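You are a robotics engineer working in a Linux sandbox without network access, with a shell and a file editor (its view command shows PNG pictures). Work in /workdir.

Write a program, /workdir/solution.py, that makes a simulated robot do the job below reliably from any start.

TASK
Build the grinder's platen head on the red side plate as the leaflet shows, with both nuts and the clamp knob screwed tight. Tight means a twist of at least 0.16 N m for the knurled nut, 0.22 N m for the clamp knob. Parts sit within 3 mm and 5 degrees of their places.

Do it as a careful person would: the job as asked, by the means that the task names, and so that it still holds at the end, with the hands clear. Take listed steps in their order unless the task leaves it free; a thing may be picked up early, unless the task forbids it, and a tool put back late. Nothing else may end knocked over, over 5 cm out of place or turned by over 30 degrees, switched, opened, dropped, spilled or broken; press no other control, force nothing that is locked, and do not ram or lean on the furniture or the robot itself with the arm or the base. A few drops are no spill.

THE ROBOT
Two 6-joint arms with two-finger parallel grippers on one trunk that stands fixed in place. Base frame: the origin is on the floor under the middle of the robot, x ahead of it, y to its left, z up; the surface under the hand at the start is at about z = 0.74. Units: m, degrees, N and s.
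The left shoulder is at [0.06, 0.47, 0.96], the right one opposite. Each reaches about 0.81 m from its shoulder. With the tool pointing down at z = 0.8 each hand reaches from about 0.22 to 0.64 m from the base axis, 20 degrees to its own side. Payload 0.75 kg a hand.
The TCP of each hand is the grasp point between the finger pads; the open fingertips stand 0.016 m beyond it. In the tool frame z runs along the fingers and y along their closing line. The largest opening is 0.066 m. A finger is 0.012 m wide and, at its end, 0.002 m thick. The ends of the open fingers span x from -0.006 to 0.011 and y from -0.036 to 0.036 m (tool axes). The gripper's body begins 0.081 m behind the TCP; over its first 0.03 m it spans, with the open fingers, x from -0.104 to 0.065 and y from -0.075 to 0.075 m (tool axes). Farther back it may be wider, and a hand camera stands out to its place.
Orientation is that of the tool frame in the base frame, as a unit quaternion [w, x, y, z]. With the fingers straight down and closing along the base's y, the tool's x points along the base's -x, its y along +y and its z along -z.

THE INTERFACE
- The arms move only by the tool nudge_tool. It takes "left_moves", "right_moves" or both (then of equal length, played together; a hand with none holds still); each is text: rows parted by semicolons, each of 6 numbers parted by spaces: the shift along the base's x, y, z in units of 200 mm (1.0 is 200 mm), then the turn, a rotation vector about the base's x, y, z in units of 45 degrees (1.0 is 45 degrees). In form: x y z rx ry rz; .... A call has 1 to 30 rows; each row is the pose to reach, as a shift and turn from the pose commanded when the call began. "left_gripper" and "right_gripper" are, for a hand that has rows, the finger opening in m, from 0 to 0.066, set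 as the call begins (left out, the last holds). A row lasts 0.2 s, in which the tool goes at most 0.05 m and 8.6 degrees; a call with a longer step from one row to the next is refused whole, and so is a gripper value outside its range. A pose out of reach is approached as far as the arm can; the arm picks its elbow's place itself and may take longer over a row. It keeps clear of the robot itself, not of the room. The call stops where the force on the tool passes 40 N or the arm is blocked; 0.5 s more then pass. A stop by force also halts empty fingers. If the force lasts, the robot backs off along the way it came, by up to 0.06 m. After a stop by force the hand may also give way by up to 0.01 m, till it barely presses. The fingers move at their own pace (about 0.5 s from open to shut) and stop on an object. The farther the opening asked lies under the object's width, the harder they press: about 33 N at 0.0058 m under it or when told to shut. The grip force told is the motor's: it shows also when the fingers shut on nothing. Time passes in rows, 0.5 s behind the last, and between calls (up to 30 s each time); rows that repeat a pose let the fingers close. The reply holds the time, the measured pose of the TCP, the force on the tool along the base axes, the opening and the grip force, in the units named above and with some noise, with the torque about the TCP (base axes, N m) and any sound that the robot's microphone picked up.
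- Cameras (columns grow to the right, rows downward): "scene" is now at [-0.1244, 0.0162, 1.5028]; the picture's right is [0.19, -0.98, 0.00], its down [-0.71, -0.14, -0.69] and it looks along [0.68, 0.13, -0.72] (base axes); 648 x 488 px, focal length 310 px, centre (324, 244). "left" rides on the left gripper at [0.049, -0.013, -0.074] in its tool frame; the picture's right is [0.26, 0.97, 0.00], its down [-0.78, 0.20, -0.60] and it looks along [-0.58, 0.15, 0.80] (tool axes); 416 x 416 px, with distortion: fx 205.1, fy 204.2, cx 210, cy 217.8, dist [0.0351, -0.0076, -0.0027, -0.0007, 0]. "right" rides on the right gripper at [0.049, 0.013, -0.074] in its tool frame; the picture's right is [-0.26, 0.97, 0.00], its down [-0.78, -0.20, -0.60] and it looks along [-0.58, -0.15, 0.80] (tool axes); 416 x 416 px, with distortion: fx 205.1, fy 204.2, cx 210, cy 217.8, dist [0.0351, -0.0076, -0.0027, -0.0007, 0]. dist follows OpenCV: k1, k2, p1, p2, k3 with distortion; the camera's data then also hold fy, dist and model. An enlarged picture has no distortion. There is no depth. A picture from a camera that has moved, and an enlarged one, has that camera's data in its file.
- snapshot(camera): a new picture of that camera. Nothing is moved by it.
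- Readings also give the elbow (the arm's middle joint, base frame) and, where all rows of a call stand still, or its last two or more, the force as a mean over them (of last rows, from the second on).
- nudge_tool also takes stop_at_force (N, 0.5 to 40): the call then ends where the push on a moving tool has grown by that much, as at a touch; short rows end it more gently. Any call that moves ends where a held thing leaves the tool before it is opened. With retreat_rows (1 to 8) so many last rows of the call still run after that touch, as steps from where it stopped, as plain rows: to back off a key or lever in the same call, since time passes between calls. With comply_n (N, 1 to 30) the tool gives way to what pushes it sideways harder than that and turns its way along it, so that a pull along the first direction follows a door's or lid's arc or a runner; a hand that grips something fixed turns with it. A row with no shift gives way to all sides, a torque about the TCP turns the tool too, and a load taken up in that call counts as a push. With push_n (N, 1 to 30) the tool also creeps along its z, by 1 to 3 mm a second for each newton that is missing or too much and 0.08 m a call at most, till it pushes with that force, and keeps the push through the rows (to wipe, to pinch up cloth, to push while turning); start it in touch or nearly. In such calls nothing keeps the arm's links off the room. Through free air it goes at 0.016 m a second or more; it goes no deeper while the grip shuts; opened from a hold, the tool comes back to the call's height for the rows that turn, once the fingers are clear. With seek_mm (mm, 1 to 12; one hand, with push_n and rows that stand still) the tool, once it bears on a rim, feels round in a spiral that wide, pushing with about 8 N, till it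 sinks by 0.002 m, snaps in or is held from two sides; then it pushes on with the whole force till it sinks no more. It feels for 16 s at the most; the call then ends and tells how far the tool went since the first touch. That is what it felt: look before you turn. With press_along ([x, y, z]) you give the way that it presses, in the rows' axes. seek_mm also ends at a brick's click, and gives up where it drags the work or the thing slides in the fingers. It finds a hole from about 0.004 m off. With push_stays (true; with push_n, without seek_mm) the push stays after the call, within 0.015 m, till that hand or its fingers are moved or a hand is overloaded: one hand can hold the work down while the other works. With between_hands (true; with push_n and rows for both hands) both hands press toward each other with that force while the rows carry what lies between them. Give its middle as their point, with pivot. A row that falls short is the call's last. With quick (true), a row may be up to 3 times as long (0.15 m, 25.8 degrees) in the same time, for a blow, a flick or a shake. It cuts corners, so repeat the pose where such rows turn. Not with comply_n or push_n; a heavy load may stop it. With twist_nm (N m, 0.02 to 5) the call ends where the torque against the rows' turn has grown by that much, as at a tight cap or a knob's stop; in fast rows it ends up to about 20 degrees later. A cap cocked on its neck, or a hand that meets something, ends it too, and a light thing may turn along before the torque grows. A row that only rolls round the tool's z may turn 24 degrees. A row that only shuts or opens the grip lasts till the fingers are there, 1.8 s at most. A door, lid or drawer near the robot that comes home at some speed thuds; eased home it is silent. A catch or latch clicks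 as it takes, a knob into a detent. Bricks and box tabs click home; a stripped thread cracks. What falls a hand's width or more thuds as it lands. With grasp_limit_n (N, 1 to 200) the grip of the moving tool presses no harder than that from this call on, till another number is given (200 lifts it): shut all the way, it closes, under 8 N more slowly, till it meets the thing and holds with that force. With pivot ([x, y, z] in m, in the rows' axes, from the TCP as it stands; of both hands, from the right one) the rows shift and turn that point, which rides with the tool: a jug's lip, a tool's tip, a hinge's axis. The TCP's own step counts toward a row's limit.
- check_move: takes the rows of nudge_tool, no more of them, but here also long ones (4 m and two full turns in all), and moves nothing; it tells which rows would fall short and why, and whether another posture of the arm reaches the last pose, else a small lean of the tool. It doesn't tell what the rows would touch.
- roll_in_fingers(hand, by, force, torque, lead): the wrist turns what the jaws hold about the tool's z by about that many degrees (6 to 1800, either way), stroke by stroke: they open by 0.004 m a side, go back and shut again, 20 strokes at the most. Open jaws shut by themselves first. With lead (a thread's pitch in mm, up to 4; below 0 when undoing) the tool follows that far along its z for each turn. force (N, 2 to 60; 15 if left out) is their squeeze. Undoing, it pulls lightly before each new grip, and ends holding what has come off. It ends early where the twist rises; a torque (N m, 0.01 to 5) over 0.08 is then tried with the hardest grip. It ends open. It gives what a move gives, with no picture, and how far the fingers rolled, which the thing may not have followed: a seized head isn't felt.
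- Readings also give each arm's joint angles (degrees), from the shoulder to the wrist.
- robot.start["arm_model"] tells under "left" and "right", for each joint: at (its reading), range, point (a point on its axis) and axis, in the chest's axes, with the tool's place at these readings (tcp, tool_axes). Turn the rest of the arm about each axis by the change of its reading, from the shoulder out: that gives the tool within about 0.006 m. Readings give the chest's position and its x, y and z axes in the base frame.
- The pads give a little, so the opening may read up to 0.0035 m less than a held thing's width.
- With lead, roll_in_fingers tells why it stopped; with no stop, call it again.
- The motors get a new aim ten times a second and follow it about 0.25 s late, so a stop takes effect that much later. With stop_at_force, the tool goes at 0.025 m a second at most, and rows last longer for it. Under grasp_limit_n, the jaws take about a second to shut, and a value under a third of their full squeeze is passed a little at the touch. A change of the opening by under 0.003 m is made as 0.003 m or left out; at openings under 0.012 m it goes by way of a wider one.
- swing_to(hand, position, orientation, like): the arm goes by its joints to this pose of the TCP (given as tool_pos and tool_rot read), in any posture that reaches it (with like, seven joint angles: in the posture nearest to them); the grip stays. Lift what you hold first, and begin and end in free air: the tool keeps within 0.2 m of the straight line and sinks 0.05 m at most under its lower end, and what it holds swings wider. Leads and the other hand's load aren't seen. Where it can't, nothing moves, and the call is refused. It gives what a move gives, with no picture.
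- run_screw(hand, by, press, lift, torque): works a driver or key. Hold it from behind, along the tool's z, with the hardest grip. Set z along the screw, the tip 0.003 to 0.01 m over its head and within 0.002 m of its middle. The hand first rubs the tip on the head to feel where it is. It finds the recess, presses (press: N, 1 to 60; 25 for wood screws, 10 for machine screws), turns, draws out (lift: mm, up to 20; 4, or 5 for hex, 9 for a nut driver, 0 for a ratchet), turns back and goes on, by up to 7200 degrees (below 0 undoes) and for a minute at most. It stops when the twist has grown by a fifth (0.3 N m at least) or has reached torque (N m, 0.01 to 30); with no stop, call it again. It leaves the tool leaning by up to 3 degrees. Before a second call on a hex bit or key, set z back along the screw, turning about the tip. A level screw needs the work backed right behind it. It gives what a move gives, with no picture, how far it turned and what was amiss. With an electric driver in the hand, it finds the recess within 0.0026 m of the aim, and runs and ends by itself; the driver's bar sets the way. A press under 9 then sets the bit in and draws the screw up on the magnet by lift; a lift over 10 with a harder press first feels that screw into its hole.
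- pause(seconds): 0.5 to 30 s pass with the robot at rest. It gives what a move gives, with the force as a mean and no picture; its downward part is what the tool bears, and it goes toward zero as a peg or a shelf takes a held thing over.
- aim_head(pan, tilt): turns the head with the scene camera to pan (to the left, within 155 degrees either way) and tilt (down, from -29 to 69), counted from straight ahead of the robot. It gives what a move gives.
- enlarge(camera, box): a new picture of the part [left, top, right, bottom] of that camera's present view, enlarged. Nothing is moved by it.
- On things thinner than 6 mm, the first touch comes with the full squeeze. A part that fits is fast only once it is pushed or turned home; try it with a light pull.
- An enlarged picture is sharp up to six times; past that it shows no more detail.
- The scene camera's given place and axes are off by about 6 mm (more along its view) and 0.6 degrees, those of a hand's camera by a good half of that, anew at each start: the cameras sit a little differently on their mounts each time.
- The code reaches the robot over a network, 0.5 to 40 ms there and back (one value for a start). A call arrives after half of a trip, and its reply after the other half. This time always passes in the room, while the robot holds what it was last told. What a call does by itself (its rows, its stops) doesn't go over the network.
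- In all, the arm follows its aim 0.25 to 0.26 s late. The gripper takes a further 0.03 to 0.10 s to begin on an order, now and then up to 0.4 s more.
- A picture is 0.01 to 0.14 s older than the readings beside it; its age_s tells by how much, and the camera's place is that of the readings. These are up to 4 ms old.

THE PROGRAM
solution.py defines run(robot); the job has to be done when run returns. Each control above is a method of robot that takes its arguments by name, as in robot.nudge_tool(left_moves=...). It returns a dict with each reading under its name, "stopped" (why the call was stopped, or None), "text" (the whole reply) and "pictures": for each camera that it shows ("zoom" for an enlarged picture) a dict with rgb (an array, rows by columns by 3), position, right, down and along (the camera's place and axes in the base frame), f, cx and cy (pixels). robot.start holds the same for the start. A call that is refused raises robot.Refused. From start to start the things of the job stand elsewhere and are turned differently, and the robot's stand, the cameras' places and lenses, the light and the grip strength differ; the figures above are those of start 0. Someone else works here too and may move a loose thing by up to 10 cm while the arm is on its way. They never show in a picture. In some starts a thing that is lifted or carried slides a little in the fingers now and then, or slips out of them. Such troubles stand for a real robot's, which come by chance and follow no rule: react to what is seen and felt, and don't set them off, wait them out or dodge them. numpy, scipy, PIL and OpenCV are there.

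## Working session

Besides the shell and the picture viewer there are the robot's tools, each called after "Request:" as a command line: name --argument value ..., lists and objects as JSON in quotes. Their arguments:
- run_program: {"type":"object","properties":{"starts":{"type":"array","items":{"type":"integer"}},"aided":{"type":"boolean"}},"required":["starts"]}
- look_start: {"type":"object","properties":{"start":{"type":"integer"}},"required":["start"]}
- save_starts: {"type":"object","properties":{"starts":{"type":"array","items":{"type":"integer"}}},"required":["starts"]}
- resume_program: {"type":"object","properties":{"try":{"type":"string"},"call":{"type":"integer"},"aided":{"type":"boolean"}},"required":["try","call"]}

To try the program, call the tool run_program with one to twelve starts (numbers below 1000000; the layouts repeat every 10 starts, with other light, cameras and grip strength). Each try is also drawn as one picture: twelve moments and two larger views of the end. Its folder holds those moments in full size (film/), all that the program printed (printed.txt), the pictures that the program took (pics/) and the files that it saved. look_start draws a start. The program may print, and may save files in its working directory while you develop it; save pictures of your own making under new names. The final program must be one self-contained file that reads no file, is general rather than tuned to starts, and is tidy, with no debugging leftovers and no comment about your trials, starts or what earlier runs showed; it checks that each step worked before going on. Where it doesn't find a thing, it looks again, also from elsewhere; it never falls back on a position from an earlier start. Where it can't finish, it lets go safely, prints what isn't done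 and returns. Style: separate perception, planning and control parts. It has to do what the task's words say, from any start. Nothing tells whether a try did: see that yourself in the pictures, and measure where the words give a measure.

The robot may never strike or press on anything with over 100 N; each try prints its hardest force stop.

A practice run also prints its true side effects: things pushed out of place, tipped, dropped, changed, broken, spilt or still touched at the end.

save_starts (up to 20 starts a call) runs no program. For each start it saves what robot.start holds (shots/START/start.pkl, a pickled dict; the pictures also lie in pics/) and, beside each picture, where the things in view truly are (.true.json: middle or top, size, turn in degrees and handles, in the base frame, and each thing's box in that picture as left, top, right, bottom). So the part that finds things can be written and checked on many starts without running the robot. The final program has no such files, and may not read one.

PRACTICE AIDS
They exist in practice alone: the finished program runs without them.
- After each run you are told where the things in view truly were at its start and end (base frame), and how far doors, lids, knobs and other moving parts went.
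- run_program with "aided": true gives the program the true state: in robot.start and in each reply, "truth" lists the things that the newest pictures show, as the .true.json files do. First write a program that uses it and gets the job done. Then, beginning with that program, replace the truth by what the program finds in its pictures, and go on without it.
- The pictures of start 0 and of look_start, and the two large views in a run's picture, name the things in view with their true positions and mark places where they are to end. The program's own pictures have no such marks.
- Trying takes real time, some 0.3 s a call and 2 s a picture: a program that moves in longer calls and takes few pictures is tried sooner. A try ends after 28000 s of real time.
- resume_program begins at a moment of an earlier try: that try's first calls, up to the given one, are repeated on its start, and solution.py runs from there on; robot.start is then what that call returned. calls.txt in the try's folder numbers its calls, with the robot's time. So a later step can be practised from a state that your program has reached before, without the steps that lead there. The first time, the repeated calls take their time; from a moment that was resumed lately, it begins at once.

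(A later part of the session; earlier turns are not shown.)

```bash
cd /workdir; for s in 600 601 602 603 604 605 606 607 608 609 610 611; do echo "== $s"; grep -h "DROP\|LANDED\|RESULT\|PUSH\|LEFT\|STOPPED\|TROUBLE" runs/036_start$s/log.txt | grep -v injected | sed 's/stopped in row//; s/; the commanded.*//; s/array//g' | cut -c1-105 | uniq -f1 | head -16; done
```

```text
== 600
704 DROP platen cut 3 of 24 at [ 648.4 -205.8  822.0]
708 LANDED platen [([0.63, -0.188, 0.772], 0, -98.0)]
762 RESULT ok platen
825 DROP platen cut 16 of 23 at [516.0 -44.4 904.5]
829 LANDED platen [([0.32, -0.174, 0.774], 90, -158.0)]
870 TROUBLE the platen is not held properly
902 TROUBLE the platen is not where it was
957 PUSH right (([ 327.5, -191.0,  780.3]), ([ 353.0, -252.2,  771.2]), np.float64(0.0))
994 PUSH left (([301.4,  10.0, 777.7]), ([367.7,  10.0, 768.6]), np.float64(0.0))
1045 RESULT ok platen
1102 DROP platen cut 12 of 23 at [ 585.5 -135.9  902.9]
1106 LANDED platen [([0.555, -0.326, 0.769], 90, 116.0)]
1125 PUSH right (([ 556.5, -338.2,  776.0]), ([ 497.2, -366.2,  766.3]), np.float64(0.0))
1165 PUSH left (([301.4,  10.0, 777.7]), ([367.7,  10.0, 768.6]), np.float64(0.0))
1224 RESULT ok platen
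1238 DROP clamp knob cut 12 of 28 at [532.9 161.8 901.9]
== 601
651 DROP platen cut 3 of 23 at [ 615.4 -195.3  836.0]
655 LANDED platen [([0.604, -0.201, 0.772], 0, -85.0)]
722 RESULT ok platen
1275 RESULT FAILED platen the platen does not get there
1277 LEFT platen [([0.311, -0.014, 0.772], 0, -90.0)]
== 602
589 DROP platen cut 6 of 26 at [ 614.7 -194.7  850.4]
593 LANDED platen [([0.603, -0.2, 0.772], 0, -92.0)]
643 RESULT ok platen
676 DROP platen cut 15 of 26 at [ 556.3 -109.7  908.2]
680 LANDED platen [([0.611, -0.323, 0.772], 0, 154.0)]
731 RESULT ok platen
762 DROP platen cut 10 of 26 at [ 601.0 -202.9  903.9]
766 LANDED platen [([0.508, -0.196, 0.775], 78, -135.0)]
784 PUSH right (([ 504.3, -195.1,  781.2]), ([ 547.4, -237.5,  768.3]), np.float64(0.0))
836 RESULT ok platen
852 DROP clamp knob cut 12 of 19 at [537.5  70.6 843.6]
856 LANDED clamp knob [([0.549, 0.066, 0.835], 0, -97.0)]
903 RESULT ok clamp knob
== 603
574 DROP platen cut 8 of 33 at [ 598.8 -163.7  889.8]
578 LANDED platen [([0.587, -0.151, 0.772], 0, -100.0)]
652 RESULT ok platen
666 TROUBLE the platen is not held properly
742 DROP platen cut 12 of 32 at [551.7 -88.5 904.8]
746 LANDED platen [([0.513, -0.115, 0.79], 59, -42.0)]
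764 PUSH right (([ 518.0, -116.1,  792.1]), ([546.0, -85.4, 773.5]), np.float64(11.999999999999972))
799 STOPPED  5 (right hand): the held thing left the tool
800 TROUBLE the platen is not held properly
820 PUSH left None
820 TROUBLE no hand gets at the platen
835 PUSH right (([ 526.6, -111.5,  795.5]), ([531.6, -66.1, 777.4]), np.float64(11.999999999999972))
856 TROUBLE the platen is not where it was
907 PUSH left None
926 PUSH right (([ 311.4, -360.0,  777.7]), ([ 377.7, -360.0,  768.6]), np.float64(0.0))
963 PUSH left (([291.4,   0.0, 777.7]), ([357.7,   0.0, 768.6]), np.float64(0.0))
== 604
587 DROP platen cut 4 of 33 at [ 625.7 -190.2  862.4]
591 LANDED platen [([0.566, -0.174, 0.769], 90, -120.0)]
609 PUSH right (([ 558.1, -171.5,  774.5]), ([ 615.5, -204.7,  765.4]), np.float64(11.999999999999972))
652 PUSH left (([281.4,  40.0, 777.7]), ([347.7,  40.0, 768.6]), np.float64(0.0))
703 RESULT ok platen
1308 RESULT FAILED platen the platen does not get there
1310 LEFT platen [([0.31, 0.039, 0.772], 0, -90.0)]
== 605
663 DROP platen cut 7 of 26 at [ 628.8 -273.2  892.5]
667 LANDED platen [([0.608, -0.314, 0.769], 90, -96.0)]
692 PUSH right (([ 612.2, -314.2,  775.0]), ([ 677.7, -320.9,  765.5]), np.float64(11.999999999999972))
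719 TROUBLE the platen is not held properly
738 PUSH left None
747 TROUBLE the platen is not held properly
767 PUSH left None
784 PUSH left (([301.4,   0.0, 777.7]), ([367.7,   0.0, 768.6]), np.float64(0.0))
882 RESULT ok platen
1461 RESULT FAILED platen the platen does not get there
1463 LEFT platen [([0.312, -0.001, 0.772], 0, -89.0)]
== 606
536 DROP platen cut 3 of 31 at [ 600.1 -108.5  836.3]
540 LANDED platen [([0.581, -0.109, 0.772], 0, -87.0)]
611 RESULT ok platen
664 DROP platen cut 12 of 31 at [531.0 -46.4 906.0]
668 LANDED platen [([0.542, -0.101, 0.745], 133, -154.0)]
732 PUSH right (([ 567.3, -137.2,  795.3]), ([ 589.2, -189.2,  780.4]), np.float64(11.999999999999972))
753 TROUBLE no hand gets at the platen
770 TROUBLE the platen is not where it was
815 TROUBLE the platen is not held properly
836 TROUBLE the platen is not where it was
858 PUSH left None
858 TROUBLE no hand gets at the platen
858 RESULT FAILED platen no hand gets at the platen
860 LEFT platen [([0.542, -0.101, 0.745], 133, -154.0)]
== 607
251 STOPPED  12 (right hand): the held thing left the tool
252 TROUBLE the sleeve is not held properly
646 DROP platen cut 7 of 30 at [ 586.3 -129.2  910.3]
650 LANDED platen [([0.582, -0.126, 0.772], 0, -103.0)]
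730 RESULT ok platen
788 DROP platen cut 11 of 31 at [551.3 -78.6 909.0]
792 LANDED platen [([0.61, -0.051, 0.772], 0, -118.0)]
861 RESULT ok platen
919 DROP platen cut 25 of 31 at [316.7  21.7 847.3]
923 LANDED platen [([0.311, 0.022, 0.772], 0, -90.0)]
977 RESULT ok platen
991 DROP clamp knob cut 4 of 23 at [510.5 315.3 838.9]
995 LANDED clamp knob [([0.517, 0.315, 0.795], 0, -75.0)]
1041 RESULT ok clamp knob
== 608
133 STOPPED  7 (left hand): the held thing left the tool
133 TROUBLE the left hand was stopped:  7 (left hand): the held thing left the tool
333 STOPPED  4 (left hand): the held thing left the tool
334 TROUBLE the black wheel is not held properly
650 DROP platen cut 3 of 31 at [ 610.0 -115.1  841.2]
654 LANDED platen [([0.594, -0.114, 0.772], 0, -99.0)]
711 STOPPED  4 (left hand): the held thing left the tool
712 TROUBLE the platen is not held properly
766 RESULT ok platen
820 DROP platen cut 17 of 31 at [403.2  12.1 904.4]
824 LANDED platen [([0.386, 0.018, 0.772], 0, -95.0)]
870 RESULT ok platen
926 DROP platen cut 24 of 31 at [317.7  21.4 859.6]
930 LANDED platen [([0.302, 0.02, 0.772], 0, -90.0)]
982 RESULT ok platen
992 DROP clamp knob cut 8 of 15 at [576.9 219.0 843.6]
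== 609
382 TROUBLE the bearing is not seated
419 STOPPED  7 (left hand): the held thing left the tool
419 TROUBLE the left hand was stopped:  7 (left hand): the held thing left the tool
602 DROP platen cut 4 of 30 at [ 608.7 -144.9  860.9]
606 LANDED platen [([0.604, -0.133, 0.772], 0, -113.0)]
682 RESULT ok platen
693 TROUBLE the platen is not held properly
745 PUSH left (([481.3,  70.0, 836.9]), ([418.4,  70.4, 825.5]), np.float64(0.0))
748 STOPPED  13 (left hand): the force on the tool passed its limit at 40 N (the readings are from after 
748 TROUBLE the left hand was stopped:  13 (left hand): the force on the tool passed its limit at 40 N (t
820 DROP platen cut 21 of 31 at [317.2   2.1 903.2]
824 LANDED platen [([0.311, 0.01, 0.772], 0, -90.0)]
869 RESULT ok platen
879 TROUBLE the platen is not held properly
936 STOPPED  22 (left hand): the held thing left the tool
937 TROUBLE the platen is not held properly
== 610
679 DROP platen cut 4 of 23 at [ 638.8 -199.1  849.5]
683 LANDED platen [([0.626, -0.19, 0.772], 0, -96.0)]
733 RESULT ok platen
783 DROP platen cut 17 of 23 at [491.7 -18.4 900.3]
787 LANDED platen [([0.376, 0.124, 0.769], 90, 22.0)]
811 PUSH left (([380.6, 121.7, 772.2]), ([357.9, 185.0, 763.8]), np.float64(0.0))
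834 TROUBLE the platen is not where it was
985 RESULT ok platen
1035 DROP platen cut 14 of 23 at [550.0 -79.6 908.3]
1039 LANDED platen [([0.58, -0.125, 0.793], 39, -69.0)]
1084 TROUBLE the platen is not where it was
1129 PUSH left None
1129 TROUBLE no hand gets at the platen
1144 PUSH left None
1144 TROUBLE no hand gets at the platen
1144 RESULT FAILED platen no hand gets at the platen
== 611
201 STOPPED  8 (right hand): the held thing left the tool
202 TROUBLE the sleeve is not held properly
413 TROUBLE the bearing is not seated
653 DROP platen cut 3 of 23 at [ 622.8 -201.2  835.8]
657 LANDED platen [([0.606, -0.199, 0.772], 0, -86.0)]
713 RESULT ok platen
1069 STOPPED  5 (left hand): the held thing left the tool
1069 TROUBLE the left hand was stopped:  5 (left hand): the held thing left the tool
1284 RESULT FAILED platen the left hand was stopped:  5 (left hand): the held thing left the tool
1286 LEFT platen [([0.316, -0.018, 0.772], 0, -90.0)]
```

```bash
cd /workdir; ls; wc -l src/*.py; diff -rq src src_034
```

```text
an1.py
an10.py
an11.py
an12.py
an13.py
an14.py
an15.py
an16.py
an17.py
an18.py
an19.py
an2.py
an3.py
an4.py
an5.py
an6.py
an7.py
an8.py
an9.py
ba1.py
ba2.py
build.py
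col0.py
col1.py
col2.py
det0.py
det1.py
det2.py
dr0.py
dr1.py
dr2.py
ds.py
dv.py
ed.py
fing0.py
geo0.py
kin0.py
kn0.py
kn1.py
ld.py
lib0.py
lint.py
mont.py
nut0.py
pics
pl1.py
pl2.py
pl3.py
pl4.py
pl5.py
pl6.py
pl7.py
pl8.py
plat0.py
poses0.pkl
rs.py
runs
shots
sol.py
solution.py
src
src_021
src_023
src_024
src_028
src_031
src_034
start0
sv1.py
t1.py
t2.py
t3.py
t4.py
t5.py
vis0.py
x1.py
x10.py
x11.py
x12.py
x2.py
x3.py
x4.py
x5.py
x6.py
x7.py
x8.py
x9.py
   146 src/10_geometry.py
   278 src/20_shapes.py
   124 src/30_arm_model.py
   489 src/40_perception.py
   307 src/50_planning.py
   163 src/60_control.py
   256 src/70_cell.py
   446 src/80_job.py
    98 src/90_dbg.py
  2307 total
Files src/10_geometry.py and src_034/10_geometry.py differ
Files src/20_shapes.py and src_034/20_shapes.py differ
Files src/40_perception.py and src_034/40_perception.py differ
Files src/50_planning.py and src_034/50_planning.py differ
Files src/80_job.py and src_034/80_job.py differ
```

```bash
cd /workdir; diff -u src_034/80_job.py src/80_job.py; diff -u src_034/50_planning.py src/50_planning.py
```

```text
--- src_034/80_job.py	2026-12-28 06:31:52.797238286 +0000
+++ src/80_job.py	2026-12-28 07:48:33.788365115 +0000
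@@ -99,7 +99,7 @@
         arm.burden, self.aloft, self.taken_at = kind.mass, True, arm.joints
         arm.line(raised(arm.tips, 25 * MM), 5 * MM, free=False)
         self.look_in_hand()
-        if arm.burden and thing.leaning:
+        if arm.burden and thing.leaning and not thing.fallen:
             self.level_off()
 
     def level_off(self):
@@ -353,6 +353,22 @@
 MOST_TROUBLES = 8       # in one step
 
 
+def stand_up(cell, platen, search):
+    """Tips a platen that lies on its face back onto its foot, where there is room for that."""
+    obstacles = cell.bench.obstacles(platen)
+    _, poses, arm = min(((*righting_push(arm.calibration, obstacles, platen.pose), arm)
+                         for arm in cell.arms.values()), key=first)
+    say("PUSH", arm.side, poses and (poses[1][:3, 3] * 1000, poses[-1][:3, 3] * 1000, 180 - lean(poses[0]) / DEG))  #DBG
+    if poses:
+        cell.park(but=arm)
+        cell.travel(arm, poses[0], 0.0)
+        platen.state = "lost"
+        arm.line(poses[1])
+        arm.follow(poses[2:], free=False)
+        cell.lift_clear(arm)
+        search.find(platen)
+
+
 def carry_on(cell, kind, seat, search):
     """The handling that next brings a part of this kind nearer to the seat; None once one is on it."""
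     bench = cell.bench
@@ -360,11 +376,17 @@
         search.find(thing)
         if thing.state == "fitted":
             return None
+    for thing in bench.having("loose", kind):
+        if kind is PLATEN and thing.fallen:
+            stand_up(cell, thing, search)
     things = bench.having("loose", kind)
     things = ([thing for thing in things if proud(kind, thing.pose, seat) is not None]
               or [thing for thing in things if thing.leaning or bench.over_plate(thing.middle)] or things)
     calibrations = {side: arm.calibration for side, arm in cell.arms.items()}
-    thing, carry, goal = choose_carry(calibrations, bench, things, seat)
+    cost, thing, carry, goal = choose_carry(calibrations, bench, things, seat)
+    if cost > HOPELESS:
+        thing.state = "lost"
+        raise Missing("no hand gets at the %s" % kind.name)
     say("CARRY", kind.name, carry.side, "cost", float(carry.cost), "tilt", 180 - lean(carry.grasp) / DEG, 180 - lean(carry.source @ carry.approach) / DEG, "from", carry.source[:3, 3] * 1000, lean(carry.source) / DEG, "to", carry.goal[:3, 3] * 1000, lean(carry.goal) / DEG, heading(carry.goal) / DEG, "stroke", carry.stroke / DEG)  #DBG
     return Handling(cell, thing, carry, goal)
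 
--- src_034/50_planning.py	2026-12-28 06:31:52.797223586 +0000
+++ src/50_planning.py	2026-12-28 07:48:33.788068545 +0000
@@ -165,13 +165,15 @@
                 yield Carry(take + put + slant, self.side, source, goal, grasp, grasp, self.opening, stroke)
 
     def platen_plans(self, seat):
-        """The fingers pinch the platen's face; to reach farther, they may tip it as they shut."""
-        pinch, source = np.array([PLATEN_FACE, 0, HOLDS[PLATEN]]), self.thing.pose
+        """The fingers pinch whichever wall stands up; to reach farther, they may tip it as they shut."""
+        pinch, source = frame((PLATEN_FACE, 0, HOLDS[PLATEN])), self.thing.pose
+        if self.thing.fallen:
+            pinch = frame((-4 * MM, 0, PLATEN_FOOT / 2)) @ turn(1, 90 * DEG)
         for azimuth, tilt in grid((90, -90), (-10, 0, 10, 20, 30, 40, 48)) * DEG:
-            grasp = hand_pose(pinch, azimuth, tilt)
+            grasp = pinch @ hand_pose((0, 0, 0), azimuth, tilt)
             put = self.put_cost(seat.pose @ grasp, seat) + (tilt / (15 * DEG)) ** 2
             for tip in np.array([0, 7, 14, 21, 28]) * DEG:
-                approach = frame(pinch) @ turn(1, -tip) @ frame(-pinch) @ grasp
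+                approach = pinch @ turn(1, -tip) @ inverse(pinch) @ grasp
                 cost = put + self.take_cost(source @ approach) + (tip / (5 * DEG)) ** 2
                 yield Carry(cost, self.side, source, seat.pose, approach, grasp, self.opening, 0.0)
 
@@ -182,7 +184,8 @@
 
 def staging_seats(bench, thing):
     """Bare spots on the table to stand a part on; either hand gets at the first of them."""
-    kind, spots = thing.kind, bench.free_spots
+    kind = thing.kind
+    spots = bench.free_spots[bench.free_spots[:, 0] > DECK + 20 * MM + kind.radius]
     room = spots[:, 2] - kind.radius
     for other in bench.having("loose"):
         if other is not thing:
@@ -195,7 +198,9 @@
 
 
 def lying(kind, seat):
-    """The seat of a round part that lies on its side on a spot."""
+    """The seat of a part that lies on a spot: the platen on its face, a round part on its side."""
+    if kind is PLATEN:
+        return seat._replace(pose=seat.pose @ turn(1, -90 * DEG) @ inverse(PLATEN_HEEL))
     return seat._replace(pose=raised(seat.pose, kind.radius) @ turn(1, 90 * DEG) @ frame(-kind.middle))
 
 
@@ -226,10 +231,27 @@
             if carry.cost + delay < min(map(first, options)):
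                 onward = min(carries(calibrations, rest, replace(thing, pose=carry.goal), goals), key=first)
                 options.append((carry.cost + delay + min(onward.cost, HOPELESS / 2), thing, carry, stop))
-    cost, thing, carry, goal = min(options, key=first)
-    if cost > HOPELESS:
-        raise Trouble("no hand gets at the %s" % thing.kind.name)
-    return thing, carry, goal
+    return min(options, key=first)
+
+
+def righting_push(calibration, obstacles, fallen):
+    """The cost and the poses of a push, with shut fingers on its foot, that tips the platen upright."""
+    def tipped(angle):
+        return fallen @ PLATEN_HEEL @ turn(1, angle) @ inverse(PLATEN_HEEL)
+
+    angles = np.linspace(-25 * DEG, lean(fallen) - 25 * DEG, 18)
+    places = [apply(tipped(angle), MM * np.array([7, 0, 10])) for angle in angles]
+    upright, points, options = tipped(lean(fallen)), hand_points(0.0), [(np.inf, None)]
+    for aside, tilt in grid(span(90, 30), (0, 12, 24, 36, 48)) * DEG:
+        poses = [hand_pose(place, bearing_to(calibration, places[0]) + aside, tilt) for place in places]
+        poses.insert(0, raised(poses[0], 2 * HOVER))
+        spare = min(reserve(calibration.joints(poses[k])) for k in (0, 1, -1))
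+        room = min(clearances(apply(poses[k], points), obstacles + PLATEN.shape.at(pose).solids).min()
+                   for k, pose in ((1, fallen), (-1, upright)))
+        if spare > 6 * DEG and room > 3 * MM:
+            options.append(((tilt / (20 * DEG)) ** 2 + (aside / (80 * DEG)) ** 2 + 20 * MM / room, poses))
+    blocked = clearances(apply(upright, PLATEN.skin), obstacles).min() < -12 * MM
+    return options[0] if blocked else min(options, key=first)
 
 
 def vantage(calibration, obstacles, target, distance, earlier):
```

```bash
cd /workdir; cat src/10_geometry.py src/20_shapes.py src/30_arm_model.py
```

```text
"""Builds the platen head of a belt grinder with two arms.

The parts are, in order: geometry, the shapes of the things, the arm model, perception,
planning, control and the job. Lengths are in metres, and poses are 4x4 matrices in the base
frame. A hand's pose is that of the point midway between its fingertips.
"""
from collections import namedtuple
from contextlib import suppress
from dataclasses import dataclass, field, replace
from functools import lru_cache
from itertools import islice
from operator import attrgetter, itemgetter
import pickle, time  #DBG

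import cv2
import numpy as np
from scipy.spatial import ConvexHull
from scipy.spatial.transform import Rotation

MM = 0.001
DEG = np.pi / 180
UP = np.array([0.0, 0.0, 1.0])
first = itemgetter(0)
by_score = attrgetter("score")


class Trouble(Exception):
    """A step did not work."""


class Stopped(Trouble):
    """A move was cut short by a force, or by a part that left the fingers."""


class OutOfReach(Trouble):
    """A move was not begun, as it would take a joint to its end."""


class UpsideDown(Trouble):
    """A nut that has tumbled does not take to its thread."""


class Missing(Trouble):
    """A part is not seen anywhere that a hand can take it from."""


# ======================================================================================
# Geometry
# ======================================================================================

def frame(position=(0, 0, 0), rotation=None):
    pose = np.eye(4)
    pose[:3, 3] = position
    if rotation is not None:
        pose[:3, :3] = rotation
    return pose


def inverse(pose):
    return frame(-pose[:3, :3].T @ pose[:3, 3], pose[:3, :3].T)


def apply(pose, points):
    return points @ pose[:3, :3].T + pose[:3, 3]


def twist(x):
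    """The pose with the shift x[:3] and the rotation vector x[3:]."""
    return frame(x[:3], Rotation.from_rotvec(x[3:]).as_matrix())


def turn(axis, angle):
    """The pose that is turned about the axis with this index."""
    i, j = (axis + 1) % 3, (axis + 2) % 3
    pose = np.eye(4)
    pose[i, i] = pose[j, j] = np.cos(angle)
    pose[j, i] = np.sin(angle)
    pose[i, j] = -pose[j, i]
    return pose


def raised(pose, height):
    return frame(UP * height) @ pose


def difference(a, b):
    """The shift and the turn, in base axes, that lead from pose b to pose a."""
    return np.r_[a[:3, 3] - b[:3, 3], Rotation.from_matrix(a[:3, :3] @ b[:3, :3].T).as_rotvec()]


def displaced(pose, x):
    """The pose shifted by x[:3] and turned about its own origin by x[3:], in base axes."""
    return frame(pose[:3, 3] + x[:3], Rotation.from_rotvec(x[3:]).as_matrix() @ pose[:3, :3])


def between(a, b, step, angle):
    """Evenly spaced poses after a, up to and including b."""
    x = difference(b, a)
    count = int(np.ceil(max(np.linalg.norm(x[:3]) / step, np.linalg.norm(x[3:]) / angle, 1)))
    return [displaced(a, x * k / count) for k in range(1, count + 1)]


def heading(pose):
    return np.arctan2(pose[1, 0], pose[0, 0])


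def lean(pose):
    return np.arccos(np.clip(pose[2, 2], -1, 1))


def unspun(pose, like):
    """A round part's pose, turned about the part's own axis to be as near as may be to another."""
    rest = pose[:3, :3].T @ like[:3, :3]
    return pose @ turn(2, np.arctan2(rest[1, 0] - rest[0, 1], rest[0, 0] + rest[1, 1]))


def apart(a, b):
    """The level distance of two points."""
    return np.linalg.norm(np.asarray(a)[..., :2] - np.asarray(b)[..., :2], axis=-1)


def grid(*axes):
    return np.stack(np.meshgrid(*axes, indexing="ij"), -1).reshape(-1, len(axes))


def span(half, step):
    count = int(round(half / step))
    return np.arange(-count, count + 1) * step


def lathe(profile, centre=(0, 0), sides=48):
    """Points on the circles (radius, height) about an upright axis; given in mm."""
    angles = np.arange(sides) * 2 * np.pi / sides
    circle = np.c_[np.cos(angles), np.sin(angles)]
    return MM * np.vstack([np.c_[circle * r + centre, np.full(sides, z)] for r, z in profile])


def drum(radius, chamfer, height, foot=0):
    top = foot + height
    return lathe([(radius - chamfer, foot), (radius, foot + chamfer),
                  (radius, top - chamfer), (radius - chamfer, top)])


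def block(xs, ys, zs):
    """The points of a lattice; given in mm."""
    return MM * grid(xs, ys, zs)
# ======================================================================================
# Shapes of the things
# ======================================================================================

TABLE = 0.74
BOARD_TOP = TABLE + 9 * MM
PEG_SEAT = TABLE + 17 * MM
PEG_TOP = TABLE + 27 * MM
PLATE_TOP = TABLE + 56 * MM
AXLE_TOP = 85.2 * MM
STUD_TOP = 20.5 * MM
AXLES = {"left": MM * np.array([0, 90, 0]), "right": MM * np.array([0, -90, 0])}
STUD = MM * np.array([14, 0, 0])
PLATEN_FOOT = 8 * MM
PLATEN_FACE = -36.35 * MM
PLATEN_HEEL = frame((-39.3 * MM, 0, 0))     # the edge over which the platen tips onto its face
DECK = 0.205        # the front edge of the robot's deck
LEAFLET = 0.72      # the work stays nearer than the leaflet's stand at the back

# How the colour changes from outside an outline to its inside.
REDDER = np.array([1.0, -1.0, 0.0])
BLUER = np.array([-1.0, 0.0, 1.0])
DARKER = np.full(3, -0.5)
EITHER = np.zeros(3)


def solid(points):
    """The face planes of the convex body round these points."""
    return np.unique(ConvexHull(points).equations.round(6), axis=0)


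def post(radius, foot, top, centre=(0, 0)):
    return solid(lathe([(radius, foot), (radius, top)], centre, 24))


class Shape:
    """Convex features (points, colour change) that show as outlines, and convex solids.

    Knurls and lobes make the true outline stray from the features by up to rough.
    """

    def __init__(self, features=(), solids=(), rough=0.0):
        self.features, self.solids, self.rough = list(features), list(solids), rough

    def __add__(self, other):
        return Shape(self.features + other.features, self.solids + other.solids)

    def at(self, pose):
        back = inverse(pose)
        return Shape([(apply(pose, points), cue) for points, cue in self.features],
                     [planes @ back for planes in self.solids], self.rough)


def plate_shape():
    corners = np.array([[-26.64, -117.8], [25.81, -117.8], [85.03, -39.77],
                        [85.03, 39.77], [25.81, 117.8], [-26.64, 117.8]])
    sides = corners - np.roll(corners, 1, 0)
    normals = sides[:, ::-1] * [1, -1] / np.linalg.norm(sides, axis=1, keepdims=True)
    rim, edge = [], []
    for corner, a, b in zip(corners, normals, np.roll(normals, -1, 0)):
        centre = corner - 15.7 * (a + b) / (1 + a @ b)
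        angles = np.arctan2(a[1], a[0]) + np.arccos(a @ b) * np.linspace(0, 1, 8)
        arc = np.c_[np.cos(angles), np.sin(angles)]
        rim += [np.c_[centre + radius * arc, [z] * 8]
                for radius, z in ((14.86, 0), (15.7, -0.84), (15.7, -9.71), (14.86, -10.55))]
        edge += [np.c_[centre + 15.2 * arc[[0, 2, 5, 7]], [z] * 4] for z in (0, -10.55)]
    shape = Shape([(MM * np.vstack(rim), REDDER)], [solid(MM * np.vstack(edge))])
    for side in (1, -1):
        axle, pin = (0, 90 * side), (14, 25 * side)
        shape += Shape([(lathe([(5.9, 0), (5.9, 71.5)], axle), EITHER),
                        (lathe([(5, 72.5), (5, 83.1), (2.9, 85.2)], axle), EITHER),
                        (lathe([(3.7, 0), (3.7, 9.85), (2.5, 11.05)], pin), -REDDER)],
                       [post(5.9, 0.6, 71.3, axle), post(5, 69, 84, axle)])
    shape += Shape([(lathe([(4.05, 0), (4.05, 18.4), (1.9, 20.5)], (14, 0)), -REDDER)]
                   + [(lathe([(4.3, 0), (3, 1)], (x, 0)), -REDDER) for x in (52.3, 72.35)],
                   [post(4, 0.6, 19, (14, 0)), solid(block((95, 185), (-30, 30), (-56, 8)))])
    return shape


def platen_shape():
    face = np.vstack([block((-38.6, -34.1), (-58, 58), (0, 63.3)),
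                      block((-39.3, -33.4), (-57.3, 57.3), (0, 63.3)),
                      block((-38.6, -34.1), (-57.3, 57.3), (0, 64))])
    foot = block((-33.4, 17.7), (-37, 37), (0, 8))
    holes = [(lathe([(4.2, 8)], (0, y)), DARKER) for y in (-25, 0, 25)]
    return Shape([(face, EITHER), (foot, EITHER)] + holes, [solid(face), solid(foot)], 0.1 * MM)


def hand_shape(opening):
    """The fingers, in the frame of their tips."""
    solids = []
    for side in (1, -1):
        inner = opening / 2 / MM
        finger = np.vstack([block((-5, 5), (inner, inner + 1.6), (0,)),
                            block((-27.3, 18), (inner + 6.2, inner + 30), (-65,))])
        root = block((-30, 30), (inner + 4, inner + 30), (-100, -55))
        solids += [solid(finger * [1, side, 1]), solid(root * [1, side, 1])]
    return Shape([], solids)


def fingertip_shape(opening):
    """The outlines of the fingers' ends; a collar hides where the model is cut off."""
    shape = Shape()
    for side in (1, -1):
        inner = opening / 2 / MM
        finger = np.vstack([block((-4.95,), (inner, inner + 1.6), (-0.26,)),
                            block((4.95,), (inner, inner + 1.6), (0,)),
                            block((-15.2, 10.95), (inner + 2.86, inner + 14.87), (-30,))])
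        collar = block((-17, 13), (inner + 1, inner + 17), (-32, -26))
        shape += Shape([(finger * [1, side, 1], DARKER)], [solid(collar * [1, side, 1])])
    return shape


def hand_points(opening):
    """Points on the underside of the whole gripper, in the frame of the fingertips."""
    inner = opening / 2 / MM
    finger = np.vstack([block(np.linspace(-5 - 0.343 * up, 5 + 0.2 * up, 3 + up // 20),
                              inner + np.linspace(0.095 * up, 1.6 + 0.44 * up, 2 + up // 30), (-up,))
                        for up in range(0, 71, 7)])
    return np.vstack([finger, finger * [1, -1, 1],
                      block(span(30, 10), span(75, 10), (-97,)),
                      block(np.arange(36, 67, 10), span(30, 10), (-84,)),
                      block(np.arange(-112, -30, 10), span(30, 10), (-106,))])


@dataclass(eq=False)
class Kind:
    """A kind of part. Its frame has its origin in the middle of its underside."""
    name: str
    radius: float
    height: float
    shape: Shape
    skin: np.ndarray            # points all over its surface
    colour: str
    coloured: np.ndarray        # points that show the colour when seen from above
    plain: np.ndarray           # points that do not
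    middle: np.ndarray          # the middle of its coloured bulk
    ends: tuple = (np.eye(4),)  # the frames in which it is the same
    mass: float = 0.0           # in kg, where it is enough to weigh an arm down

    @property
    def any_side(self):
        """Its colour from wherever it is seen: steel is a darker grey only from the front."""
        return "steel" if self.colour == "grey" else self.colour


def ring(name, radius, height, body, circles, colour, coloured, plain, rough=0.1):
    """A round part that is the same either way up, with the circles (radius, depth, cue) at both ends."""
    faces = [(lathe([(size, z)]), cue) for size, depth, cue in circles for z in (depth, height - depth)]
    sunk = max((depth for _, depth, _ in circles), default=0)
    skin = lathe([(radius, z) for z in np.linspace(0, height, 2 + height // 15)], sides=16)
    return Kind(name, radius * MM, height * MM,
                Shape([body] + faces, [post(radius, sunk, height - sunk)], rough * MM),
                skin, colour, lathe(coloured, sides=8), lathe(plain, sides=8), UP * height * MM / 2,
                (np.eye(4), frame(UP * height * MM) @ turn(0, np.pi)))


def wheel(name, cue, colour):
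    return ring(name, 25.4, 48, (drum(25.18, 1.15, 48), cue), [(20.48, 0, -cue)],
                colour, [(22.8, 48)], [(18.3, 48)])


PLATE = plate_shape()
SPACER = ring("spacer", 10, 12, (drum(9.93, 0.39, 12), DARKER), [],
              "black", [(8, 12)], [(19, 6)])
BEARING = ring("bearing", 16, 10, (drum(15.86, 0.56, 10), EITHER), [(13.45, 0, REDDER), (9.38, 0, -REDDER)],
               "red", [(11.3, 10)], [(7, 10), (15.3, 10)])
SLEEVE = ring("sleeve", 9, 36, (drum(9, 0.5, 36), EITHER), [(7.25, 0, EITHER), (6.2, 1, DARKER)],
              "brass", [(5, 8), (5, 18), (7.6, 36)], [(16, 36)])
BLACK_WHEEL = wheel("black wheel", DARKER, "black")
BLUE_WHEEL = wheel("blue wheel", BLUER, "blue")
WASHER = ring("washer", 12, 5, (drum(11.95, 0.44, 5), EITHER), [],
              "orange", [(9.3, 5)], [(18, 3)])
NUT = ring("nut", 15, 14, (drum(14.4, 1, 14), EITHER), [(13.84, 0, EITHER), (6.19, 0, EITHER)],
           "steel", [(10, 14)], [(24, 7)], 0.15)
KNOB = Kind("clamp knob", 17 * MM, 77 * MM,
            Shape([(lathe([(16.35, 61), (16.35, 74), (13.85, 77)]), DARKER),
                   (lathe([(8, 0), (8, 62)]), EITHER)],
                  [post(16.4, 60.5, 75), post(8, 0, 62)], 0.4 * MM),
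            lathe([(8, 0), (8, 20), (8, 40), (17, 61), (17, 77)], sides=16),
            "black", lathe([(5, 77), (12, 75)], sides=8), lathe([(27, 70)], sides=8), UP * 69 * MM)
PLATEN = Kind("platen", 70 * MM, 64 * MM, platen_shape(),
              np.vstack([block((-39.3, -33.4), span(58, 5.8), (0, 32, 64)),
                         block(np.linspace(-33.4, 17.7, 7), span(37, 7.4), (0,))]),
              "grey", block((-37,), (-52, -26, 0, 26, 52), (10, 32, 56)),
              np.vstack([block((-37,), (-68, 68), (10, 32, 56)),
                         block((-44,), (-40, 0, 40), (-8,))]),
              np.array([PLATEN_FACE, 0, 32 * MM]), mass=0.55)
STOCK = {SPACER: 2, BEARING: 4, SLEEVE: 2, BLACK_WHEEL: 1, BLUE_WHEEL: 1,
         WASHER: 2, NUT: 2, PLATEN: 1, KNOB: 1}
BOARDS = ((SPACER, BEARING, WASHER, KNOB), (SLEEVE, NUT))       # the parts that stand on pegs
FURNITURE = [solid(block((0, 1000), (-1000, 1000), (700, TABLE / MM))),     # the table
             solid(block((-300, DECK / MM), (-1000, 1000), (700, 850)))]    # the robot's deck


@dataclass(eq=False)
class Thing:
    kind: Kind
    pose: np.ndarray
    state: str = "loose"        # or "fitted", or "lost": then the pose is only a guess
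    top_known: bool = True      # a part that has tumbled may be either way up

    @property
    def ends(self):
        return self.kind.ends[:1] if self.top_known else self.kind.ends

    @property
    def place(self):
        return self.pose[:3, 3]

    @property
    def middle(self):
        return apply(self.pose, self.kind.middle)

    @property
    def skin(self):
        return apply(self.pose, self.kind.skin)

    @property
    def solids(self):
        return self.kind.shape.at(self.pose).solids

    @property
    def leaning(self):
        return lean(self.pose) > 4 * DEG

    @property
    def fallen(self):
        return lean(self.pose) > 50 * DEG


@dataclass
class Bench:
    """What is known of the plate, the peg boards and the parts."""
    plate: np.ndarray
    things: list = field(default_factory=list)
    boards: list = field(default_factory=list)      # the solids of the boards and their pegs
    free_spots: np.ndarray = None       # rows of x, y and the radius of bare table round them
    misses: list = field(default_factory=list)      # the hand's poses at grasps that failed

    def having(self, state, kind=None):
        return [thing for thing in self.things if thing.state == state and kind in (None, thing.kind)]

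    def add_boards(self):
        """Notes the boards and their pegs, from the parts that stand on them."""
        for kinds in BOARDS:
            pegs = np.float32([thing.place[:2] / MM for thing in self.having("loose") if thing.kind in kinds])
            if len(pegs):
                middle, size, angle = cv2.minAreaRect(pegs)
                corners = cv2.boxPoints((middle, tuple(side + 62 for side in size), angle))
                self.boards.append(solid(np.array([(*corner * MM, z) for corner in corners
                                                   for z in (TABLE, BOARD_TOP)])))
                self.boards += [post(6, BOARD_TOP / MM, PEG_TOP / MM, peg) for peg in pegs]

    def fixture(self):
        """The plate with the parts that are on it, in the plate's frame."""
        return sum((thing.kind.shape.at(inverse(self.plate) @ thing.pose)
                    for thing in self.having("fitted")), PLATE)

    def over_plate(self, place):
        return (PLATE.solids[0] @ inverse(self.plate) @ np.r_[place[:2], PLATE_TOP - 5 * MM, 1]).max() < 5 * MM

    def over_axle(self, place):
        return min(apart(place, apply(self.plate, axle)) for axle in AXLES.values()) < 25 * MM

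    def knows(self, kind, pose):
        """Whether a part that is seen in this pose is one that is not lost."""
        return any(np.linalg.norm(apply(pose, kind.middle) - thing.middle) < 1.3 * kind.radius
                   for thing in self.things if thing.kind is kind and thing.state != "lost")

    def screens(self, without=None):
        """The solids that may hide a part from a camera."""
        return PLATE.at(self.plate).solids + [planes for thing in self.things for planes in thing.solids
                                              if thing is not without and thing.state != "lost"]

    def obstacles(self, without=None):
        return (PLATE.at(self.plate).solids + self.boards + FURNITURE
                + [planes for thing in self.things for planes in thing.solids if thing is not without])
# ======================================================================================
# Arm model
# ======================================================================================

UPPER_ARM = np.array([0.05955, 0, 0.3])
FOREARM = 0.3
WRIST_TO_TCP = 0.1997
TCP_TO_TIPS = frame((1.8 * MM, 0, 16 * MM))
ELBOW_STRAIGHT = np.arctan2(UPPER_ARM[0], UPPER_ARM[2])
LINKS = np.array([[0, 0, 0], [0, 0, 0], UPPER_ARM, [0, 0, 0.2], [0, 0, 0.1], [0, 0, 0.1047]])
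LINK_MASSES = np.array([0, 0.8, 0.32, 0.41, 0.12, 0.75])
LINK_CENTRES = np.array([[0, 0, 0], [0.01, 0, 0.21], [0, 0, 0.105],
                         [0, 0, 0.05], [0, 0, 0.045], [-0.012, 0, 0]])
JOINT_AXES = (2, 1, 1, 2, 1, 2)
JOINT_LOW = np.array([-175, -104, 2, -175, -105, -175]) * DEG
JOINT_HIGH = np.array([175, 70, 178, 175, 126, 175]) * DEG


def reserve(joints):
    """The angle that is left before a joint's end or before elbow or wrist is too nearly straight."""
    return min(joints[2] - ELBOW_STRAIGHT - 15 * DEG, 3 * (joints[4] - 10 * DEG),
               3 * min((joints - JOINT_LOW).min(), (JOINT_HIGH - joints).min()) - 3 * DEG)


class Kinematics:
    """An arm as drawn: six joint angles give the pose of its TCP."""

    def __init__(self, side):
        sign = -1 if side == "left" else 1
        self.shoulder = np.array([0.06, -0.47 * sign, 0.96])
        self.signs = np.array([sign, 1, 1, sign, 1, sign])

    def links(self, joints):
        pose, poses = frame(self.shoulder), []
        for link, axis, angle in zip(LINKS, JOINT_AXES, joints * self.signs):
            pose = pose @ frame(link) @ turn(axis, angle)
            poses.append(pose)
        return poses

    def tool(self, joints):
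        return self.links(joints)[-1] @ frame((0, 0, WRIST_TO_TCP - LINKS[5, 2]))

    def joints(self, tool):
        """The elbow-up angles for a pose; beyond reach, those of the stretched arm."""
        wrist = tool[:3, 3] - WRIST_TO_TCP * tool[:3, 2] - self.shoulder
        upper = np.linalg.norm(UPPER_ARM)
        bend = np.arccos(np.clip(
            (wrist @ wrist - upper ** 2 - FOREARM ** 2) / (2 * upper * FOREARM), -1, 1))
        swing = np.arctan2(wrist[1], wrist[0])
        lift = (np.arctan2(np.hypot(*wrist[:2]), wrist[2]) - ELBOW_STRAIGHT
                - np.arctan2(FOREARM * np.sin(bend), upper + FOREARM * np.cos(bend)))
        elbow = bend + ELBOW_STRAIGHT
        rest = (turn(2, swing) @ turn(1, lift + elbow)).T[:3, :3] @ tool[:3, :3]
        return self.signs * [swing, lift, elbow, np.arctan2(rest[1, 2], rest[0, 2]),
                             np.arccos(np.clip(rest[2, 2], -1, 1)),
                             np.arctan2(rest[2, 1], -rest[2, 0])]

    def axes(self, links):
        return np.array([link[:3, axis] for link, axis in zip(links, JOINT_AXES)]) * self.signs[:, None]

    def jacobian(self, joints):
        links = self.links(joints)
        axes, origins = self.axes(links), np.array([link[:3, 3] for link in links])
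        return np.c_[np.cross(axes, self.tool(joints)[:3, 3] - origins), axes].T

    def weight_torques(self, joints):
        links = self.links(joints)
        centres = np.array([apply(link, centre) for link, centre in zip(links, LINK_CENTRES)])
        levers = [LINK_MASSES[k:] @ (centres[k:] - links[k][:3, 3]) for k in range(6)]
        return (self.axes(links) * np.cross(levers, -9.81 * UP)).sum(1)


class Calibration:
    """Where an arm's camera and fingertips truly are, learned from sightings of the plate.

    The unknowns are the joints' zero errors, their give under the arm's weight, a shift
    of the shoulder and the camera's error on its mount.
    """
    SPREAD = np.r_[[2 * DEG] * 6, np.array([0.001, 0.1, 0.1, 0.3, 0.5, 0.001]) * DEG,
                   [8 * MM] * 3, [1.5 * MM] * 3, [0.4 * DEG] * 3]
    SCATTER = np.diag(np.r_[[0.8 * MM] * 3, [0.2 * DEG] * 3] ** 2)

    def __init__(self, kinematics, mount):
        self.kinematics = kinematics
        self.mount = mount
        self.errors = np.zeros(len(self.SPREAD))
        self.sightings = []

    @property
    def tips_in_camera(self):
        return inverse(self.mount) @ TCP_TO_TIPS

    def camera(self, joints, errors=None, torques=None):
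        errors = self.errors if errors is None else errors
        torques = self.kinematics.weight_torques(joints) if torques is None else torques
        tool = self.kinematics.tool(joints + errors[:6] + errors[6:12] * torques)
        return frame(errors[12:15]) @ tool @ self.mount @ twist(errors[15:])

    def tips(self, joints):
        return self.camera(joints) @ self.tips_in_camera

    def joints(self, tips):
        """The joint readings at which the fingertips have this pose."""
        errors = self.errors
        true = self.kinematics.joints(
            frame(-errors[12:15]) @ tips @ inverse(self.mount @ twist(errors[15:]) @ self.tips_in_camera))
        return true - errors[:6] - errors[6:12] * self.kinematics.weight_torques(true - errors[:6])

    def learn(self, joints, seen, plate, information):
        """Takes in that the camera saw the plate at the pose seen, in the camera's frame."""
        covariance = np.linalg.inv(information + np.eye(6)) + self.SCATTER
        self.sightings.append((joints, self.kinematics.weight_torques(joints), seen,
                               np.linalg.cholesky(np.linalg.inv(covariance)).T))

        def misfit(errors):
            return np.concatenate([errors / self.SPREAD] + [
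                weight @ difference(self.camera(angles, errors, torques) @ sight, plate)
                for angles, torques, sight, weight in self.sightings])

        for _ in range(3 if len(self.sightings) < 8 else 1):
            now = misfit(self.errors)
            slopes = np.stack([misfit(self.errors + nudge) - now
                               for nudge in np.diag(self.SPREAD * 1e-3)], 1) * 1e3
            self.errors = self.errors - self.SPREAD * np.linalg.lstsq(slopes, now, rcond=None)[0]
```

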